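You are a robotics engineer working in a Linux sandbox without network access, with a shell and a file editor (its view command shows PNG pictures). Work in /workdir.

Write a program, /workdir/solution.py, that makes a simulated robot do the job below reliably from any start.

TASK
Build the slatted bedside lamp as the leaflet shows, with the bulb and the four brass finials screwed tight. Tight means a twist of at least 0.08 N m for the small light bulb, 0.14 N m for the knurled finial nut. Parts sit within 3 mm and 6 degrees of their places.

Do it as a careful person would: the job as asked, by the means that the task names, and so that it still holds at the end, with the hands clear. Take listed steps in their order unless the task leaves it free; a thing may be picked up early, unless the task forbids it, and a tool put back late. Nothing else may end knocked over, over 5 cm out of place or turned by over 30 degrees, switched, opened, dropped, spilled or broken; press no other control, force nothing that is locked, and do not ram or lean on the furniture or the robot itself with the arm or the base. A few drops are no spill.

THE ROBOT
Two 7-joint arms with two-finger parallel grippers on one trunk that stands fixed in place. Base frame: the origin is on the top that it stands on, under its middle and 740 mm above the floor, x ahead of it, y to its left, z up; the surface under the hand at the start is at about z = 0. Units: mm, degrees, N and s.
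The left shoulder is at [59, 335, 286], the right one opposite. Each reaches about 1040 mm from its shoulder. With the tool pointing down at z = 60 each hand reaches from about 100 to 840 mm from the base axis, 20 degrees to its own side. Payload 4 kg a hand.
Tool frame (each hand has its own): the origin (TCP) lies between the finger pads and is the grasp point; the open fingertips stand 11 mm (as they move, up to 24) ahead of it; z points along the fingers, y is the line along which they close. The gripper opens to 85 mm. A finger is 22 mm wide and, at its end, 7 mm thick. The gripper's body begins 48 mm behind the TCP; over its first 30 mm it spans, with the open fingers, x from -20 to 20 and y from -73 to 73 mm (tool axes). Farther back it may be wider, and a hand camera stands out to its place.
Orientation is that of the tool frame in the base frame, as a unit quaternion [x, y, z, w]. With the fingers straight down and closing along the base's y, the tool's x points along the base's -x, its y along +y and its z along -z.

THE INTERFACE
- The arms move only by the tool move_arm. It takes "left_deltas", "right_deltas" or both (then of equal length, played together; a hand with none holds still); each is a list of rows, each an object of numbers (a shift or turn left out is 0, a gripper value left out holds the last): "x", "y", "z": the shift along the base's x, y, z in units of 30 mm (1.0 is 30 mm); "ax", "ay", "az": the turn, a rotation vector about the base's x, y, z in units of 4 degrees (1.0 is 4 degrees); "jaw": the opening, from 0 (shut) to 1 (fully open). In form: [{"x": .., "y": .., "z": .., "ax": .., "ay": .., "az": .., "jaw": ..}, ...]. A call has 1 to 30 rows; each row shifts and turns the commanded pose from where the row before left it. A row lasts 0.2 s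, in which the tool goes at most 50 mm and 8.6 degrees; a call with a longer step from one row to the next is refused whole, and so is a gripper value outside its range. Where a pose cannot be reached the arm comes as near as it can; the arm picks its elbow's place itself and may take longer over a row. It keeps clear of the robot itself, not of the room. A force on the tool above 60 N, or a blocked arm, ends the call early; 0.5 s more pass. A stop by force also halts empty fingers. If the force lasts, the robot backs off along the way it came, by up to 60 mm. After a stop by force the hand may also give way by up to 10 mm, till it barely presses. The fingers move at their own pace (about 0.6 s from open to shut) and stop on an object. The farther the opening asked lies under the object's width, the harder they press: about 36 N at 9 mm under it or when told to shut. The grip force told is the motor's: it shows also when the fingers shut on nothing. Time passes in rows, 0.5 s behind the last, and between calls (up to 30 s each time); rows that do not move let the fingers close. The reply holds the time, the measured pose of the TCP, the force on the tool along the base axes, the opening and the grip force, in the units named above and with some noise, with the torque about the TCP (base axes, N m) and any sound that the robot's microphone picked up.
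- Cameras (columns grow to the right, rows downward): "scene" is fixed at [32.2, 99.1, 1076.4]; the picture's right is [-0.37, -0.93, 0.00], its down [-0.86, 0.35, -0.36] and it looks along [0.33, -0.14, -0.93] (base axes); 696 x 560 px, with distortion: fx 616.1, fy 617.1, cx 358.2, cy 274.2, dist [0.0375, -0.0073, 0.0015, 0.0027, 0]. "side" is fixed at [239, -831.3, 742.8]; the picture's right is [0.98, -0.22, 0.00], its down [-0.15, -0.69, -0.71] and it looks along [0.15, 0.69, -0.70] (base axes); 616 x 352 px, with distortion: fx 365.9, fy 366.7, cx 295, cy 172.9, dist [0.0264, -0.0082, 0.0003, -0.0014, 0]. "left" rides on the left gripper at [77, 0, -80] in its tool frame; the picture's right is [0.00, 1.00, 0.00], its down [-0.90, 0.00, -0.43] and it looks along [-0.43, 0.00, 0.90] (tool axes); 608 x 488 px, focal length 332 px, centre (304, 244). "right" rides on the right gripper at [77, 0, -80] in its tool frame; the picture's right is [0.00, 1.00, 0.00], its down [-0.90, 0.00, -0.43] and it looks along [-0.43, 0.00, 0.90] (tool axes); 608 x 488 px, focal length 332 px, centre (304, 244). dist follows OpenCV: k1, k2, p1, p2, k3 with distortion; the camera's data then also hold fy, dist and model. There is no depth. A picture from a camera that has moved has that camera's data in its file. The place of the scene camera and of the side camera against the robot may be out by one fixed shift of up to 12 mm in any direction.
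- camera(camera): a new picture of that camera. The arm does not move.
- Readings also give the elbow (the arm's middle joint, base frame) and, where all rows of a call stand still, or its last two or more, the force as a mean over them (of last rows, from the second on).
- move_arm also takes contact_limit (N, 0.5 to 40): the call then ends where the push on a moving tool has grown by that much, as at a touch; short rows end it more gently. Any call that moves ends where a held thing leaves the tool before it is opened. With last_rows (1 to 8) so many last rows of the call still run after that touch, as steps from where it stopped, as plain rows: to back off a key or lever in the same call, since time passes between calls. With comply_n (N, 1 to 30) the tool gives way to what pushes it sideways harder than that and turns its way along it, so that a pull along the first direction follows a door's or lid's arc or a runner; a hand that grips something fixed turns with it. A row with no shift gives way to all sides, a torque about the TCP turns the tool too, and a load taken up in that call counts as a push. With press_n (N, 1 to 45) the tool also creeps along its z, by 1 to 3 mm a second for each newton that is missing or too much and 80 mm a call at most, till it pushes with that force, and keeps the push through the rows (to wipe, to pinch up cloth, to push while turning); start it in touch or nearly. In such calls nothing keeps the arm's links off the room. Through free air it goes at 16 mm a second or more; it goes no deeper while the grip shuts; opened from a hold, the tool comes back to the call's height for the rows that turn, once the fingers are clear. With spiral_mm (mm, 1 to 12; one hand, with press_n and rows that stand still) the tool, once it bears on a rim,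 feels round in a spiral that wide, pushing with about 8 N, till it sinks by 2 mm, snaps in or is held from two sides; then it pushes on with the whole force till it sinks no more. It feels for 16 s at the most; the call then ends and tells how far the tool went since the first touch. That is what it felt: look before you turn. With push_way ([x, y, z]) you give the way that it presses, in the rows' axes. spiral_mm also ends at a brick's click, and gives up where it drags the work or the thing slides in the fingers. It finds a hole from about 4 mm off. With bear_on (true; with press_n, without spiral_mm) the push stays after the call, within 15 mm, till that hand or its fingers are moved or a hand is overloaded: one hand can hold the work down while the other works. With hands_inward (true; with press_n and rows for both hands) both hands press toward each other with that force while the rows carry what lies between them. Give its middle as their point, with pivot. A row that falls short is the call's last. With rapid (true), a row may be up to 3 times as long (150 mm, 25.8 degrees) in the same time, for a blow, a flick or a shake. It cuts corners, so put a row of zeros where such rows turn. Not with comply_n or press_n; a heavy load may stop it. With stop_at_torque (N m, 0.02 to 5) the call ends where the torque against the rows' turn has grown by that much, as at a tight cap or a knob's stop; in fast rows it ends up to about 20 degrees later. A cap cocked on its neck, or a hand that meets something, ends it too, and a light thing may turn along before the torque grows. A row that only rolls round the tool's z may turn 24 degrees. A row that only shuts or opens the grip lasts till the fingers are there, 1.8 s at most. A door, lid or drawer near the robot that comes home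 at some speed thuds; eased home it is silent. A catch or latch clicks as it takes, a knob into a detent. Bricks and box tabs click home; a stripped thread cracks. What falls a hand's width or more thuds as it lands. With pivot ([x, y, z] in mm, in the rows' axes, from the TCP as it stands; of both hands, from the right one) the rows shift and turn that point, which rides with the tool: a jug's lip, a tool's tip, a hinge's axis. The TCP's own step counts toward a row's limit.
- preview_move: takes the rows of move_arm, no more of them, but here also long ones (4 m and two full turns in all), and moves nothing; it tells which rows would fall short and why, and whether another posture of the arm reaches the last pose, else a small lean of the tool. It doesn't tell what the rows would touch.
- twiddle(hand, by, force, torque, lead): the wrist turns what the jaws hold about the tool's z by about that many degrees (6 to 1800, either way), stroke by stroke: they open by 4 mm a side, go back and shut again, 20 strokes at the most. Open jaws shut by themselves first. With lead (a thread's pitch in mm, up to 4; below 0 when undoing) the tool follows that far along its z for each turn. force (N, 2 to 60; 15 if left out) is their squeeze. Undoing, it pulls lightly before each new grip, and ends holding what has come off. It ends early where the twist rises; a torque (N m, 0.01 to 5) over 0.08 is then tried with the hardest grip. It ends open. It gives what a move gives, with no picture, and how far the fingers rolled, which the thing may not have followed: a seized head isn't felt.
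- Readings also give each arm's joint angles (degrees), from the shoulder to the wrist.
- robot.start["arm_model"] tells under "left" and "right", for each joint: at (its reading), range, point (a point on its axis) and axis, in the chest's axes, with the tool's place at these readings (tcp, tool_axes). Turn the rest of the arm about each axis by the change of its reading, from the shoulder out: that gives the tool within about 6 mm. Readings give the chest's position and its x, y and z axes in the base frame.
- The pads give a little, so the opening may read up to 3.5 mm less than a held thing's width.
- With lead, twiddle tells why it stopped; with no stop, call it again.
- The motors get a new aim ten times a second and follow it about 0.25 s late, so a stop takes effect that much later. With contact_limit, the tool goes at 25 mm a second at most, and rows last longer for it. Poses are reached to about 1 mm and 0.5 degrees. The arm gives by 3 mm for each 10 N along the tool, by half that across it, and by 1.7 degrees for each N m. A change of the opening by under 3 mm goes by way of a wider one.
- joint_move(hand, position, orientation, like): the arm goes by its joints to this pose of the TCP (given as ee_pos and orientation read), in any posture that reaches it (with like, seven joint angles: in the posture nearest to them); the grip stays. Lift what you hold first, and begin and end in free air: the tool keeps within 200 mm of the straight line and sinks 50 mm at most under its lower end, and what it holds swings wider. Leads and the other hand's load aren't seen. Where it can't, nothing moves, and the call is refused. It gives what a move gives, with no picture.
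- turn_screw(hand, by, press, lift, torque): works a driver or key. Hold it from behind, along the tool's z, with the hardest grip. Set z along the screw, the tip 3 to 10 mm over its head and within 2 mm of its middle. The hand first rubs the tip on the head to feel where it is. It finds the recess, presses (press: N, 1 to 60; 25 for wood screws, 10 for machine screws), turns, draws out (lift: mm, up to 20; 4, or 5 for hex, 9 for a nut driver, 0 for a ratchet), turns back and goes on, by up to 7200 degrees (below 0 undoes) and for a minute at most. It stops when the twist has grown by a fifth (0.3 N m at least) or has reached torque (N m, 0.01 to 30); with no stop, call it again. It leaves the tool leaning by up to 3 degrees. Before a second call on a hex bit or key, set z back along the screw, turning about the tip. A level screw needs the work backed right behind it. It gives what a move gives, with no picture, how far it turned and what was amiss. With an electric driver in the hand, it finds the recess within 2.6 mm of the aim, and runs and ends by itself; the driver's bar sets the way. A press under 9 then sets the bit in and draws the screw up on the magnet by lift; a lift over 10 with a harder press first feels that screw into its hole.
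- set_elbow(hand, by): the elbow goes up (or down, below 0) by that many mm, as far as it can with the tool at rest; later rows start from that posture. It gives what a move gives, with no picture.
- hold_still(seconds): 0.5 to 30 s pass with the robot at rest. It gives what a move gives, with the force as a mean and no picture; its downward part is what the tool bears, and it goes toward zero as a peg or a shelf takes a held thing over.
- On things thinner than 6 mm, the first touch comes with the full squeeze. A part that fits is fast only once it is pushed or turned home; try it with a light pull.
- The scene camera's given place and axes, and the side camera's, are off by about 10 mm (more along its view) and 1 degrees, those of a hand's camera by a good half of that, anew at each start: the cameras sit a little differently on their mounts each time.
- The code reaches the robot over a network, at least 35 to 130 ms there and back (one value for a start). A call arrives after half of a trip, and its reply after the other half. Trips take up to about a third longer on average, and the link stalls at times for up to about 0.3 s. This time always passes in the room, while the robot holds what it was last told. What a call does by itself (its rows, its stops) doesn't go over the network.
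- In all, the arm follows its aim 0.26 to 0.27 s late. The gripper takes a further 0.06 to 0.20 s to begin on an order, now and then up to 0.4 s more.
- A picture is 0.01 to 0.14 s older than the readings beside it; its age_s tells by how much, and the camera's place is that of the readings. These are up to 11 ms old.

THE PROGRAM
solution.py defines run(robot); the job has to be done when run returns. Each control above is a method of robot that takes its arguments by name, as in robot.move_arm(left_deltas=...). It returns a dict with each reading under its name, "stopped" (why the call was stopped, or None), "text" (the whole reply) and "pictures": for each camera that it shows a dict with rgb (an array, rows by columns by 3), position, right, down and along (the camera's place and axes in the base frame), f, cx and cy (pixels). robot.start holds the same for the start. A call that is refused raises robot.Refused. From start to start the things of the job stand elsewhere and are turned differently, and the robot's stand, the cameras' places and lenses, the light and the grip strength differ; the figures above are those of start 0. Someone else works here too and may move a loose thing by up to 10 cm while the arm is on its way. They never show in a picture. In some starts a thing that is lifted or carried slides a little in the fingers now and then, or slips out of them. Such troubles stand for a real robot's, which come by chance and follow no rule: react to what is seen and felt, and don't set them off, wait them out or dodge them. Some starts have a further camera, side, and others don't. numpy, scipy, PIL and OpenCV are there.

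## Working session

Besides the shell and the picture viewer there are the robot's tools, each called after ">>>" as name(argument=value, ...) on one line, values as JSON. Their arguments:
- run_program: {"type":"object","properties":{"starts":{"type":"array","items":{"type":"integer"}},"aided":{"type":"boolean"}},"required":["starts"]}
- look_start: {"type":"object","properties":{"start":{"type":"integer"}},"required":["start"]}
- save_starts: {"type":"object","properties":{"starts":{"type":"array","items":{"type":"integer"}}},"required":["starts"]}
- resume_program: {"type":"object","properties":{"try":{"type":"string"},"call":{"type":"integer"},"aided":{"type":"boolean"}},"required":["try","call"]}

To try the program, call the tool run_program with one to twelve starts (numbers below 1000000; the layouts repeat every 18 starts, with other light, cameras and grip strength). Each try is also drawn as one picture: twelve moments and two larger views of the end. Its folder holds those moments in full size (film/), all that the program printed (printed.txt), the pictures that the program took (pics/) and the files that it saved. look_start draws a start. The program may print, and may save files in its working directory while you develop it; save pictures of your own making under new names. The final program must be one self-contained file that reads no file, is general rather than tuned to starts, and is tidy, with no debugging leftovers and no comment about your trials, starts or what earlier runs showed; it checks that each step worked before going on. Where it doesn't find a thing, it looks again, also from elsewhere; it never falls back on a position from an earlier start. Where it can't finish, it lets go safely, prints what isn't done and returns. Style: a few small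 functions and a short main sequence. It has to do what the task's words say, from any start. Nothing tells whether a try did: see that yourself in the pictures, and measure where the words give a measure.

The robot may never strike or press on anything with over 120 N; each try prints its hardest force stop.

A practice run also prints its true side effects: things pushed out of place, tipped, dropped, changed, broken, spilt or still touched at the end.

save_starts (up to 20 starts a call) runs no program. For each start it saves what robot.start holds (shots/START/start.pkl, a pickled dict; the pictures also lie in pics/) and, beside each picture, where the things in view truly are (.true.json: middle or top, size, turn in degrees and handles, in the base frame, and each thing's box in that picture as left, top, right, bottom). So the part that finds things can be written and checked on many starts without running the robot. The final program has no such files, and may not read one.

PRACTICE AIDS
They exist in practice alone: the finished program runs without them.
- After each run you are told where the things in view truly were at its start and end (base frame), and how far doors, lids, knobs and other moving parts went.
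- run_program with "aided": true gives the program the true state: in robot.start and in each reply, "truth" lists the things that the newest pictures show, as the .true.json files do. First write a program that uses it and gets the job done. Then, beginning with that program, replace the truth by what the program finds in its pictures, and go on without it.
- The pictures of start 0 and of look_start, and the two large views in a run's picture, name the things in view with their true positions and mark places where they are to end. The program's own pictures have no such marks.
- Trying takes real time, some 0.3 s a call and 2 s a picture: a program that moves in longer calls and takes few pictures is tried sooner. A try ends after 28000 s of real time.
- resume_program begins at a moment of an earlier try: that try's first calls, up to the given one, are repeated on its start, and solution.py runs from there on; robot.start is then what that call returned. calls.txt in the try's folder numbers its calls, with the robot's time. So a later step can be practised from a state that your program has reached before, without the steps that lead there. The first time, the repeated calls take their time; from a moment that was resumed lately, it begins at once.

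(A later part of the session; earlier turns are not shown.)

>>> run_program(starts=[3,4,6,7,8,9,11,12,13,15,16,17])

```text
start 3: the program ran to its end; ended at 1751 s after 554 calls; force stops 0; side effects: none; picture: runs/019_start3/film.png
truly, at the start (base frame, mm): lamp base middle [280.0, -148.0, 75.0], turned 10.0 degrees; frosted sleeve middle [398.0, -574.0, 52.0], turned 173.0 degrees; walnut slat middle [538.0, -47.0, 11.0], turned 98.0 degrees; walnut slat middle [231.0, 310.0, 11.0], turned 108.0 degrees; maple slat middle [607.0, -446.0, 11.0], turned 9.0 degrees; maple slat middle [188.0, -463.0, 11.0], turned -8.0 degrees; walnut slat middle [322.0, 249.0, 11.0], turned 110.0 degrees; walnut slat middle [207.0, 109.0, 11.0], turned -165.0 degrees; maple slat middle [292.0, -326.0, 11.0], turned -178.0 degrees; maple slat middle [243.0, -270.0, 11.0], turned 2.0 degrees; walnut slat middle [268.0, 37.0, 11.0], turned 12.0 degrees; walnut slat middle [309.0, -20.0, 11.0], turned 2.0 degrees; small light bulb middle [531.0, -195.0, 39.0], turned -2.0 degrees; knurled finial nut middle [523.0, 260.0, 11.0], turned -102.0 degrees; knurled finial nut middle [443.0, -108.0, 11.0], turned -127.0 degrees; knurled finial nut middle [376.0, 54.0, 11.0], turned -75.0 degrees
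truly, at the end (base frame, mm): lamp base middle [277.0, -150.0, 75.0], turned 8.0 degrees; frosted sleeve middle [275.0, -150.0, 82.0], turned -110.0 degrees; walnut slat middle [284.0, -206.0, 85.0], turned -172.0 degrees; walnut slat middle [270.0, -95.0, 129.0], turned -173.0 degrees; maple slat middle [333.0, -143.0, 107.0], turned 97.0 degrees; maple slat middle [222.0, -158.0, 107.0], turned -82.0 degrees; walnut slat middle [283.0, -205.0, 129.0], turned -172.0 degrees; walnut slat middle [270.0, -95.0, 85.0], turned -173.0 degrees; maple slat middle [221.0, -158.0, 63.0], turned 98.0 degrees; maple slat middle [332.0, -143.0, 63.0], turned 98.0 degrees; walnut slat middle [269.0, -95.0, 41.0], turned 7.0 degrees; walnut slat middle [284.0, -206.0, 41.0], turned 8.0 degrees; small light bulb middle [277.0, -150.0, 78.0], turned 29.0 degrees; knurled finial nut middle [340.0, -198.0, 151.0], turned -138.0 degrees; knurled finial nut middle [325.0, -87.0, 151.0], turned -147.0 degrees; knurled finial nut middle [214.0, -102.0, 151.0], turned -127.0 degrees

start 4: the program ran to its end; ended at 1676 s after 559 calls; force stops 0; side effects: none; picture: runs/019_start4/film.png
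truly, at the start (base frame, mm): lamp base middle [351.0, -92.0, 75.0], turned -96.0 degrees; frosted sleeve middle [649.0, -139.0, 52.0], turned 10.0 degrees; walnut slat middle [132.0, 119.0, 11.0], turned -163.0 degrees; walnut slat middle [372.0, 347.0, 11.0], turned 165.0 degrees; maple slat middle [337.0, -278.0, 11.0], turned 8.0 degrees; maple slat middle [261.0, -367.0, 11.0], turned -26.0 degrees; walnut slat middle [316.0, 228.0, 11.0], turned -5.0 degrees; walnut slat middle [352.0, 142.0, 11.0], turned -14.0 degrees; maple slat middle [650.0, -234.0, 11.0], turned -11.0 degrees; maple slat middle [244.0, -227.0, 11.0], turned 4.0 degrees; walnut slat middle [339.0, 51.0, 11.0], turned 161.0 degrees; walnut slat middle [511.0, -46.0, 11.0], turned 107.0 degrees; small light bulb middle [468.0, -375.0, 39.0], turned -80.0 degrees; knurled finial nut middle [456.0, 77.0, 11.0], turned -14.0 degrees; knurled finial nut middle [183.0, -123.0, 11.0], turned 171.0 degrees; knurled finial nut middle [485.0, 143.0, 11.0], turned -24.0 degrees
truly, at the end (base frame, mm): lamp base middle [349.0, -90.0, 75.0], turned -96.0 degrees; frosted sleeve middle [350.0, -92.0, 82.0], turned -99.0 degrees; walnut slat middle [405.0, -97.0, 85.0], turned -97.0 degrees; walnut slat middle [294.0, -84.0, 129.0], turned 83.0 degrees; maple slat middle [343.0, -146.0, 63.0], turned -6.0 degrees; maple slat middle [343.0, -146.0, 107.0], turned -6.0 degrees; walnut slat middle [405.0, -96.0, 129.0], turned -96.0 degrees; walnut slat middle [294.0, -84.0, 85.0], turned -96.0 degrees; maple slat middle [355.0, -35.0, 107.0], turned -6.0 degrees; maple slat middle [355.0, -35.0, 63.0], turned -6.0 degrees; walnut slat middle [405.0, -96.0, 41.0], turned 84.0 degrees; walnut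 slat middle [294.0, -84.0, 41.0], turned 84.0 degrees; small light bulb middle [349.0, -90.0, 78.0], turned -34.0 degrees; knurled finial nut middle [287.0, -140.0, 151.0], turned -72.0 degrees; knurled finial nut middle [300.0, -29.0, 151.0], turned 154.0 degrees; knurled finial nut middle [399.0, -152.0, 151.0], turned -66.0 degrees

start 6: the program ran to its end; ended at 1621 s after 514 calls; force stops 0; side effects: none; picture: runs/019_start6/film.png
truly, at the start (base frame, mm): lamp base middle [368.0, -228.0, 75.0], turned -179.0 degrees; frosted sleeve middle [375.0, -637.0, 52.0], turned -154.0 degrees; walnut slat middle [214.0, 218.0, 11.0], turned -142.0 degrees; walnut slat middle [428.0, 155.0, 11.0], turned -137.0 degrees; maple slat middle [519.0, -592.0, 11.0], turned -75.0 degrees; maple slat middle [556.0, -355.0, 11.0], turned -157.0 degrees; walnut slat middle [399.0, 44.0, 11.0], turned 178.0 degrees; walnut slat middle [269.0, -14.0, 11.0], turned 2.0 degrees; maple slat middle [294.0, -470.0, 11.0], turned -172.0 degrees; maple slat middle [168.0, -601.0, 11.0], turned -155.0 degrees; walnut slat middle [229.0, -67.0, 11.0], turned 8.0 degrees; walnut slat middle [187.0, -250.0, 11.0], turned 46.0 degrees; small light bulb middle [548.0, -452.0, 39.0], turned -47.0 degrees; knurled finial nut middle [494.0, -114.0, 11.0], turned -10.0 degrees; knurled finial nut middle [540.0, -258.0, 11.0], turned -161.0 degrees; knurled finial nut middle [531.0, 99.0, 11.0], turned -46.0 degrees
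truly, at the end (base frame, mm): lamp base middle [368.0, -229.0, 75.0], turned 180.0 degrees; frosted sleeve middle [369.0, -230.0, 82.0], turned -94.0 degrees; walnut slat middle [369.0, -174.0, 129.0], turned 180.0 degrees; walnut slat middle [368.0, -285.0, 129.0], turned 180.0 degrees; maple slat middle [313.0, -228.0, 107.0], turned 90.0 degrees; maple slat middle [424.0, -230.0, 63.0], turned -90.0 degrees; walnut slat middle [368.0, -285.0, 85.0], turned 180.0 degrees; walnut slat middle [368.0, -173.0, 85.0], turned 0.0 degrees; maple slat middle [312.0, -229.0, 63.0], turned -90.0 degrees; maple slat middle [425.0, -229.0, 107.0], turned 90.0 degrees; walnut slat middle [369.0, -174.0, 41.0], turned 0.0 degrees; walnut slat middle [368.0, -285.0, 41.0], turned 0.0 degrees; small light bulb middle [368.0, -229.0, 78.0], turned -9.0 degrees; knurled finial nut middle [313.0, -173.0, 151.0], turned -31.0 degrees; knurled finial nut middle [312.0, -285.0, 151.0], turned -177.0 degrees; knurled finial nut middle [424.0, -286.0, 151.0], turned -112.0 degrees

start 7: the program ran to its end; ended at 2102 s after 746 calls; force stops 0; side effects: none; picture: runs/019_start7/film.png
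truly, at the start (base frame, mm): lamp base middle [339.0, -97.0, 75.0], turned -94.0 degrees; frosted sleeve middle [509.0, -364.0, 52.0], turned 41.0 degrees; walnut slat middle [443.0, 290.0, 11.0], turned 139.0 degrees; walnut slat middle [205.0, 258.0, 11.0], turned -5.0 degrees; maple slat middle [276.0, -403.0, 11.0], turned 0.0 degrees; maple slat middle [282.0, -303.0, 11.0], turned -28.0 degrees; walnut slat middle [473.0, -23.0, 11.0], turned -75.0 degrees; walnut slat middle [350.0, 174.0, 11.0], turned -9.0 degrees; maple slat middle [291.0, -483.0, 11.0], turned 3.0 degrees; maple slat middle [178.0, -119.0, 11.0], turned -53.0 degrees; walnut slat middle [53.0, 86.0, 11.0], turned 2.0 degrees; walnut slat middle [194.0, 41.0, 11.0], turned -7.0 degrees; small light bulb middle [149.0, -269.0, 39.0], turned -33.0 degrees; knurled finial nut middle [289.0, 369.0, 11.0], turned -19.0 degrees; knurled finial nut middle [396.0, 66.0, 11.0], turned 100.0 degrees; knurled finial nut middle [290.0, 320.0, 11.0], turned 105.0 degrees
truly, at the end (base frame, mm): lamp base middle [339.0, -98.0, 75.0], turned -93.0 degrees; frosted sleeve middle [338.0, -97.0, 82.0], turned 82.0 degrees; walnut slat middle [282.0, -95.0, 129.0], turned 87.0 degrees; walnut slat middle [394.0, -101.0, 129.0], turned 87.0 degrees; maple slat middle [335.0, -154.0, 107.0], turned -3.0 degrees; maple slat middle [335.0, -154.0, 63.0], turned 176.0 degrees; walnut slat middle [394.0, -101.0, 41.0], turned -93.0 degrees; walnut slat middle [282.0, -95.0, 85.0], turned -93.0 degrees; maple slat middle [342.0, -42.0, 107.0], turned -3.0 degrees; maple slat middle [342.0, -42.0, 63.0], turned -4.0 degrees; walnut slat middle [394.0, -101.0, 85.0], turned 87.0 degrees; walnut slat middle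 [283.0, -95.0, 41.0], turned -93.0 degrees; small light bulb middle [339.0, -98.0, 78.0], turned -144.0 degrees; knurled finial nut middle [391.0, -157.0, 151.0], turned 157.0 degrees; knurled finial nut middle [286.0, -39.0, 151.0], turned 60.0 degrees; knurled finial nut middle [280.0, -151.0, 151.0], turned 34.0 degrees

start 8: the program ran to its end; ended at 1744 s after 634 calls; force stops 0; side effects: none; picture: runs/019_start8/film.png
truly, at the start (base frame, mm): lamp base middle [380.0, -50.0, 75.0], turned -90.0 degrees; frosted sleeve middle [517.0, -439.0, 52.0], turned 13.0 degrees; walnut slat middle [423.0, 281.0, 11.0], turned 173.0 degrees; walnut slat middle [501.0, -11.0, 11.0], turned -87.0 degrees; maple slat middle [314.0, -236.0, 11.0], turned -4.0 degrees; maple slat middle [382.0, -459.0, 11.0], turned -177.0 degrees; walnut slat middle [284.0, 79.0, 11.0], turned -175.0 degrees; walnut slat middle [329.0, 208.0, 11.0], turned 8.0 degrees; maple slat middle [574.0, -116.0, 11.0], turned 109.0 degrees; maple slat middle [290.0, -339.0, 11.0], turned 12.0 degrees; walnut slat middle [278.0, 145.0, 11.0], turned 12.0 degrees; walnut slat middle [142.0, 211.0, 11.0], turned -5.0 degrees; small light bulb middle [316.0, -178.0, 39.0], turned -25.0 degrees; knurled finial nut middle [199.0, -121.0, 11.0], turned 75.0 degrees; knurled finial nut middle [462.0, 172.0, 11.0], turned -103.0 degrees; knurled finial nut middle [258.0, 339.0, 11.0], turned 124.0 degrees
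truly, at the end (base frame, mm): lamp base middle [380.0, -51.0, 75.0], turned -90.0 degrees; frosted sleeve middle [380.0, -50.0, 82.0], turned 117.0 degrees; walnut slat middle [435.0, -51.0, 129.0], turned 89.0 degrees; walnut slat middle [436.0, -51.0, 41.0], turned -90.0 degrees; maple slat middle [380.0, 5.0, 63.0], turned -1.0 degrees; maple slat middle [381.0, 5.0, 107.0], turned 179.0 degrees; walnut slat middle [324.0, -51.0, 41.0], turned 90.0 degrees; walnut slat middle [436.0, -51.0, 85.0], turned -90.0 degrees; maple slat middle [379.0, -107.0, 63.0], turned 0.0 degrees; maple slat middle [379.0, -107.0, 107.0], turned 180.0 degrees; walnut slat middle [323.0, -50.0, 85.0], turned -90.0 degrees; walnut slat middle [323.0, -50.0, 129.0], turned 90.0 degrees; small light bulb middle [380.0, -51.0, 78.0], turned 106.0 degrees; knurled finial nut middle [324.0, 5.0, 151.0], turned 84.0 degrees; knurled finial nut middle [323.0, -107.0, 151.0], turned -156.0 degrees; knurled finial nut middle [435.0, -107.0, 151.0], turned 4.0 degrees
Not mounted: nut

start 9: the program ran to its end; ended at 1671 s after 533 calls; force stops 0; side effects: none; picture: runs/019_start9/film.png
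truly, at the start (base frame, mm): lamp base middle [295.0, -103.0, 75.0], turned 113.0 degrees; frosted sleeve middle [455.0, -315.0, 52.0], turned 174.0 degrees; walnut slat middle [215.0, 429.0, 11.0], turned 94.0 degrees; walnut slat middle [475.0, 182.0, 11.0], turned 57.0 degrees; maple slat middle [273.0, -353.0, 11.0], turned 5.0 degrees; maple slat middle [305.0, -436.0, 11.0], turned -12.0 degrees; walnut slat middle [188.0, 224.0, 11.0], turned 179.0 degrees; walnut slat middle [246.0, 160.0, 11.0], turned 25.0 degrees; maple slat middle [253.0, -298.0, 11.0], turned 176.0 degrees; maple slat middle [96.0, -127.0, 11.0], turned 151.0 degrees; walnut slat middle [353.0, 306.0, 11.0], turned -89.0 degrees; walnut slat middle [441.0, -23.0, 11.0], turned -86.0 degrees; small light bulb middle [621.0, -246.0, 39.0], turned 21.0 degrees; knurled finial nut middle [518.0, 395.0, 11.0], turned -101.0 degrees; knurled finial nut middle [507.0, -71.0, 11.0], turned -135.0 degrees; knurled finial nut middle [296.0, 78.0, 11.0], turned -84.0 degrees
truly, at the end (base frame, mm): lamp base middle [295.0, -103.0, 75.0], turned 113.0 degrees; frosted sleeve middle [295.0, -103.0, 82.0], turned -144.0 degrees; walnut slat middle [243.0, -125.0, 129.0], turned 113.0 degrees; walnut slat middle [243.0, -125.0, 85.0], turned -67.0 degrees; maple slat middle [317.0, -154.0, 107.0], turned 23.0 degrees; maple slat middle [273.0, -51.0, 107.0], turned 23.0 degrees; walnut slat middle [346.0, -81.0, 85.0], turned -67.0 degrees; walnut slat middle [244.0, -125.0, 41.0], turned -67.0 degrees; maple slat middle [272.0, -51.0, 63.0], turned -157.0 degrees; maple slat middle [316.0, -155.0, 63.0], turned -157.0 degrees; walnut slat middle [346.0, -81.0, 129.0], turned -67.0 degrees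; walnut slat middle [346.0, -81.0, 41.0], turned -67.0 degrees; small light bulb middle [295.0, -103.0, 78.0], turned 56.0 degrees; knurled finial nut middle [325.0, -30.0, 151.0], turned 176.0 degrees; knurled finial nut middle [265.0, -176.0, 151.0], turned -170.0 degrees; knurled finial nut middle [221.0, -73.0, 151.0], turned -144.0 degrees

start 11: the program ran to its end; ended at 1753 s after 564 calls; force stops 0; side effects: none; picture: runs/019_start11/film.png
truly, at the start (base frame, mm): lamp base middle [380.0, -50.0, 75.0], turned -90.0 degrees; frosted sleeve middle [547.0, -381.0, 52.0], turned 99.0 degrees; walnut slat middle [400.0, 311.0, 11.0], turned -179.0 degrees; walnut slat middle [226.0, 327.0, 11.0], turned -144.0 degrees; maple slat middle [283.0, -417.0, 11.0], turned -72.0 degrees; maple slat middle [444.0, -427.0, 11.0], turned -111.0 degrees; walnut slat middle [302.0, 247.0, 11.0], turned 0.0 degrees; walnut slat middle [310.0, 178.0, 11.0], turned -7.0 degrees; maple slat middle [191.0, -266.0, 11.0], turned 173.0 degrees; maple slat middle [305.0, -196.0, 11.0], turned -11.0 degrees; walnut slat middle [297.0, 128.0, 11.0], turned -5.0 degrees; walnut slat middle [186.0, -22.0, 11.0], turned -62.0 degrees; small light bulb middle [514.0, -113.0, 39.0], turned -156.0 degrees; knurled finial nut middle [406.0, 97.0, 11.0], turned 116.0 degrees; knurled finial nut middle [492.0, 195.0, 11.0], turned 29.0 degrees; knurled finial nut middle [243.0, 80.0, 11.0], turned 42.0 degrees
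truly, at the end (base frame, mm): lamp base middle [379.0, -50.0, 75.0], turned -91.0 degrees; frosted sleeve middle [379.0, -49.0, 82.0], turned 105.0 degrees; walnut slat middle [434.0, -51.0, 129.0], turned 89.0 degrees; walnut slat middle [323.0, -49.0, 129.0], turned -91.0 degrees; maple slat middle [378.0, -106.0, 107.0], turned 179.0 degrees; maple slat middle [379.0, 6.0, 107.0], turned 180.0 degrees; walnut slat middle [435.0, -51.0, 85.0], turned -91.0 degrees; walnut slat middle [323.0, -49.0, 85.0], turned -91.0 degrees; maple slat middle [378.0, -105.0, 63.0], turned 179.0 degrees; maple slat middle [380.0, 6.0, 63.0], turned -1.0 degrees; walnut slat middle [435.0, -50.0, 41.0], turned -91.0 degrees; walnut slat middle [323.0, -49.0, 41.0], turned -91.0 degrees; small light bulb middle [379.0, -50.0, 78.0], turned -71.0 degrees; knurled finial nut middle [324.0, 7.0, 151.0], turned 92.0 degrees; knurled finial nut middle [434.0, -106.0, 151.0], turned 5.0 degrees; knurled finial nut middle [322.0, -105.0, 151.0], turned 44.0 degrees

start 12: the program ran to its end; ended at 1617 s after 510 calls; force stops 0; side effects: none; picture: runs/019_start12/film.png
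truly, at the start (base frame, mm): lamp base middle [268.0, -140.0, 75.0], turned 90.0 degrees; frosted sleeve middle [571.0, -388.0, 52.0], turned -134.0 degrees; walnut slat middle [398.0, 316.0, 11.0], turned 39.0 degrees; walnut slat middle [216.0, 141.0, 11.0], turned 2.0 degrees; maple slat middle [408.0, -580.0, 11.0], turned 180.0 degrees; maple slat middle [203.0, -400.0, 11.0], turned 169.0 degrees; walnut slat middle [257.0, 210.0, 11.0], turned -13.0 degrees; walnut slat middle [299.0, 98.0, 11.0], turned -5.0 degrees; maple slat middle [573.0, -288.0, 11.0], turned 179.0 degrees; maple slat middle [375.0, -299.0, 11.0], turned -166.0 degrees; walnut slat middle [287.0, 34.0, 11.0], turned 4.0 degrees; walnut slat middle [328.0, -28.0, 11.0], turned -4.0 degrees; small light bulb middle [513.0, -148.0, 39.0], turned 149.0 degrees; knurled finial nut middle [409.0, -104.0, 11.0], turned 162.0 degrees; knurled finial nut middle [415.0, -153.0, 11.0], turned 160.0 degrees; knurled finial nut middle [423.0, 157.0, 11.0], turned -93.0 degrees
truly, at the end (base frame, mm): lamp base middle [265.0, -141.0, 75.0], turned 88.0 degrees; frosted sleeve middle [265.0, -142.0, 82.0], turned -82.0 degrees; walnut slat middle [209.0, -139.0, 129.0], turned -92.0 degrees; walnut slat middle [321.0, -143.0, 85.0], turned 88.0 degrees; maple slat middle [267.0, -86.0, 107.0], turned 178.0 degrees; maple slat middle [263.0, -197.0, 63.0], turned -3.0 degrees; walnut slat middle [321.0, -144.0, 129.0], turned 88.0 degrees; walnut slat middle [209.0, -139.0, 85.0], turned -92.0 degrees; maple slat middle [263.0, -197.0, 107.0], turned 178.0 degrees; maple slat middle [267.0, -85.0, 63.0], turned 178.0 degrees; walnut slat middle [209.0, -140.0, 41.0], turned -92.0 degrees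; walnut slat middle [321.0, -144.0, 41.0], turned -92.0 degrees; small light bulb middle [265.0, -141.0, 78.0], turned 173.0 degrees; knurled finial nut middle [212.0, -83.0, 151.0], turned 115.0 degrees; knurled finial nut middle [207.0, -195.0, 151.0], turned 172.0 degrees; knurled finial nut middle [324.0, -88.0, 151.0], turned -146.0 degrees

start 13: the program ran to its end; ended at 453 s after 213 calls; force stops 0; side effects: none; picture: runs/019_start13/film.png
truly, at the start (base frame, mm): lamp base middle [359.0, -43.0, 75.0], turned -71.0 degrees; frosted sleeve middle [562.0, -346.0, 52.0], turned -24.0 degrees; walnut slat middle [428.0, 398.0, 11.0], turned 11.0 degrees; walnut slat middle [402.0, 302.0, 11.0], turned -19.0 degrees; maple slat middle [236.0, -424.0, 11.0], turned -137.0 degrees; maple slat middle [171.0, -223.0, 11.0], turned 81.0 degrees; walnut slat middle [516.0, 134.0, 11.0], turned -109.0 degrees; walnut slat middle [326.0, 236.0, 11.0], turned -173.0 degrees; maple slat middle [575.0, -178.0, 11.0], turned -42.0 degrees; maple slat middle [336.0, -244.0, 11.0], turned -132.0 degrees; walnut slat middle [240.0, 143.0, 11.0], turned -2.0 degrees; walnut slat middle [178.0, -17.0, 11.0], turned 112.0 degrees; small light bulb middle [538.0, -58.0, 39.0], turned -64.0 degrees; knurled finial nut middle [470.0, 236.0, 11.0], turned 168.0 degrees; knurled finial nut middle [219.0, 241.0, 11.0], turned -159.0 degrees; knurled finial nut middle [286.0, 325.0, 11.0], turned -41.0 degrees
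truly, at the end (base frame, mm): lamp base middle [359.0, -43.0, 75.0], turned -71.0 degrees; frosted sleeve middle [562.0, -346.0, 52.0], turned -24.0 degrees; walnut slat middle [428.0, 398.0, 11.0], turned 11.0 degrees; walnut slat middle [402.0, 302.0, 11.0], turned -19.0 degrees; maple slat middle [236.0, -424.0, 11.0], turned -137.0 degrees; maple slat middle [171.0, -223.0, 11.0], turned 81.0 degrees; walnut slat middle [516.0, 134.0, 11.0], turned -109.0 degrees; walnut slat middle [326.0, 236.0, 11.0], turned -173.0 degrees; maple slat middle [575.0, -178.0, 11.0], turned -42.0 degrees; maple slat middle [336.0, -244.0, 11.0], turned -132.0 degrees; walnut slat middle [240.0, 143.0, 11.0], turned -2.0 degrees; walnut slat middle [178.0, -17.0, 11.0], turned 112.0 degrees; small light bulb middle [532.0, -35.0, 16.0], turned -34.0 degrees; knurled finial nut middle [470.0, 236.0, 11.0], turned 168.0 degrees; knurled finial nut middle [219.0, 241.0, 11.0], turned -159.0 degrees; knurled finial nut middle [286.0, 325.0, 11.0], turned -41.0 degrees
Not mounted: bulb
Not mounted: sleeve
Not mounted: walnut
Not mounted: walnut
Not mounted: maple
Not mounted: maple
Not mounted: walnut
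Not mounted: walnut
Not mounted: maple
Not mounted: maple
Not mounted: walnut
Not mounted: walnut
Not mounted: nut
Not mounted: nut
Not mounted: nut
Not mounted: nut

start 15: the program ran to its end; ended at 1956 s after 697 calls; force stops 0; side effects: none; picture: runs/019_start15/film.png
truly, at the start (base frame, mm): lamp base middle [352.0, -87.0, 75.0], turned 4.0 degrees; frosted sleeve middle [413.0, -378.0, 52.0], turned -59.0 degrees; walnut slat middle [395.0, 195.0, 11.0], turned 176.0 degrees; walnut slat middle [423.0, 360.0, 11.0], turned -169.0 degrees; maple slat middle [575.0, -345.0, 11.0], turned -159.0 degrees; maple slat middle [272.0, -290.0, 11.0], turned -162.0 degrees; walnut slat middle [269.0, 290.0, 11.0], turned -166.0 degrees; walnut slat middle [535.0, -78.0, 11.0], turned 175.0 degrees; maple slat middle [177.0, -27.0, 11.0], turned 81.0 degrees; maple slat middle [193.0, -411.0, 11.0], turned 2.0 degrees; walnut slat middle [348.0, 146.0, 11.0], turned 7.0 degrees; walnut slat middle [319.0, 66.0, 11.0], turned -17.0 degrees; small light bulb middle [570.0, -236.0, 39.0], turned 91.0 degrees; knurled finial nut middle [520.0, 238.0, 11.0], turned 72.0 degrees; knurled finial nut middle [190.0, 230.0, 11.0], turned 89.0 degrees; knurled finial nut middle [520.0, 65.0, 11.0], turned -148.0 degrees
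truly, at the end (base frame, mm): lamp base middle [351.0, -87.0, 75.0], turned 4.0 degrees; frosted sleeve middle [351.0, -88.0, 82.0], turned -15.0 degrees; walnut slat middle [354.0, -142.0, 85.0], turned -176.0 degrees; walnut slat middle [347.0, -31.0, 129.0], turned -176.0 degrees; maple slat middle [295.0, -91.0, 107.0], turned -86.0 degrees; maple slat middle [295.0, -90.0, 63.0], turned 94.0 degrees; walnut slat middle [354.0, -142.0, 129.0], turned -177.0 degrees; walnut slat middle [348.0, -31.0, 41.0], turned -176.0 degrees; maple slat middle [407.0, -83.0, 63.0], turned 93.0 degrees; maple slat middle [407.0, -83.0, 107.0], turned -86.0 degrees; walnut slat middle [347.0, -30.0, 85.0], turned 4.0 degrees; walnut slat middle [355.0, -142.0, 41.0], turned 4.0 degrees; small light bulb middle [351.0, -87.0, 78.0], turned 76.0 degrees; knurled finial nut middle [410.0, -139.0, 151.0], turned 40.0 degrees; knurled finial nut middle [298.0, -146.0, 151.0], turned 36.0 degrees; knurled finial nut middle [291.0, -34.0, 151.0], turned -175.0 degrees

start 16: the program ran to its end; ended at 1735 s after 565 calls; force stops 0; side effects: none; picture: runs/019_start16/film.png
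truly, at the start (base frame, mm): lamp base middle [379.0, -194.0, 75.0], turned 43.0 degrees; frosted sleeve middle [244.0, -558.0, 52.0], turned -151.0 degrees; walnut slat middle [253.0, 276.0, 11.0], turned 178.0 degrees; walnut slat middle [146.0, 133.0, 11.0], turned 147.0 degrees; maple slat middle [482.0, -537.0, 11.0], turned 2.0 degrees; maple slat middle [295.0, -422.0, 11.0], turned -16.0 degrees; walnut slat middle [424.0, 137.0, 11.0], turned 89.0 degrees; walnut slat middle [305.0, 103.0, 11.0], turned -24.0 degrees; maple slat middle [330.0, -345.0, 11.0], turned 3.0 degrees; maple slat middle [576.0, -263.0, 11.0], turned 106.0 degrees; walnut slat middle [364.0, 24.0, 11.0], turned 6.0 degrees; walnut slat middle [285.0, -45.0, 11.0], turned -178.0 degrees; small light bulb middle [537.0, -450.0, 39.0], turned 18.0 degrees; knurled finial nut middle [472.0, 126.0, 11.0], turned -10.0 degrees; knurled finial nut middle [341.0, 344.0, 11.0], turned 119.0 degrees; knurled finial nut middle [455.0, -36.0, 11.0], turned 162.0 degrees
truly, at the end (base frame, mm): lamp base middle [377.0, -194.0, 75.0], turned 41.0 degrees; frosted sleeve middle [377.0, -194.0, 82.0], turned -75.0 degrees; walnut slat middle [340.0, -151.0, 129.0], turned -138.0 degrees; walnut slat middle [414.0, -236.0, 129.0], turned 42.0 degrees; maple slat middle [420.0, -157.0, 107.0], turned -48.0 degrees; maple slat middle [335.0, -230.0, 107.0], turned -49.0 degrees; walnut slat middle [414.0, -235.0, 85.0], turned 41.0 degrees; walnut slat middle [340.0, -152.0, 85.0], turned -139.0 degrees; maple slat middle [419.0, -157.0, 63.0], turned -49.0 degrees; maple slat middle [335.0, -231.0, 63.0], turned 131.0 degrees; walnut slat middle [340.0, -152.0, 41.0], turned -139.0 degrees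; walnut slat middle [414.0, -236.0, 41.0], turned -139.0 degrees; small light bulb middle [377.0, -194.0, 78.0], turned 65.0 degrees; knurled finial nut middle [298.0, -189.0, 151.0], turned -73.0 degrees; knurled finial nut middle [456.0, -199.0, 151.0], turned -22.0 degrees; knurled finial nut middle [382.0, -115.0, 151.0], turned 145.0 degrees

start 17: the program ran to its end; ended at 1740 s after 580 calls; force stops 0; side effects: none; picture: runs/019_start17/film.png
truly, at the start (base frame, mm): lamp base middle [358.0, -283.0, 75.0], turned -1.0 degrees; frosted sleeve middle [554.0, -567.0, 52.0], turned -81.0 degrees; walnut slat middle [445.0, 205.0, 11.0], turned 124.0 degrees; walnut slat middle [243.0, 89.0, 11.0], turned -11.0 degrees; maple slat middle [145.0, -508.0, 11.0], turned -34.0 degrees; maple slat middle [263.0, -656.0, 11.0], turned 52.0 degrees; walnut slat middle [310.0, 226.0, 11.0], turned 96.0 degrees; walnut slat middle [357.0, -13.0, 11.0], turned -2.0 degrees; maple slat middle [257.0, -410.0, 11.0], turned -1.0 degrees; maple slat middle [318.0, -489.0, 11.0], turned 23.0 degrees; walnut slat middle [294.0, -147.0, 11.0], turned 12.0 degrees; walnut slat middle [181.0, -67.0, 11.0], turned -11.0 degrees; small light bulb middle [494.0, -367.0, 39.0], turned 16.0 degrees; knurled finial nut middle [487.0, -100.0, 11.0], turned -15.0 degrees; knurled finial nut middle [370.0, 27.0, 11.0], turned 58.0 degrees; knurled finial nut middle [499.0, 8.0, 11.0], turned 12.0 degrees
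truly, at the end (base frame, mm): lamp base middle [356.0, -285.0, 75.0], turned -2.0 degrees; frosted sleeve middle [357.0, -285.0, 82.0], turned -46.0 degrees; walnut slat middle [358.0, -229.0, 129.0], turned -2.0 degrees; walnut slat middle [358.0, -228.0, 85.0], turned -2.0 degrees; maple slat middle [412.0, -287.0, 107.0], turned 88.0 degrees; maple slat middle [300.0, -282.0, 107.0], turned -92.0 degrees; walnut slat middle [355.0, -341.0, 129.0], turned -2.0 degrees; walnut slat middle [354.0, -340.0, 41.0], turned -2.0 degrees; maple slat middle [300.0, -283.0, 63.0], turned 88.0 degrees; maple slat middle [412.0, -286.0, 63.0], turned 88.0 degrees; walnut slat middle [358.0, -229.0, 41.0], turned -2.0 degrees; walnut slat middle [354.0, -340.0, 85.0], turned -2.0 degrees; small light bulb middle [356.0, -285.0, 78.0], turned 41.0 degrees; knurled finial nut middle [410.0, -342.0, 151.0], turned -80.0 degrees; knurled finial nut middle [414.0, -231.0, 151.0], turned -9.0 degrees; knurled finial nut middle [302.0, -227.0, 151.0], turned -36.0 degrees
```

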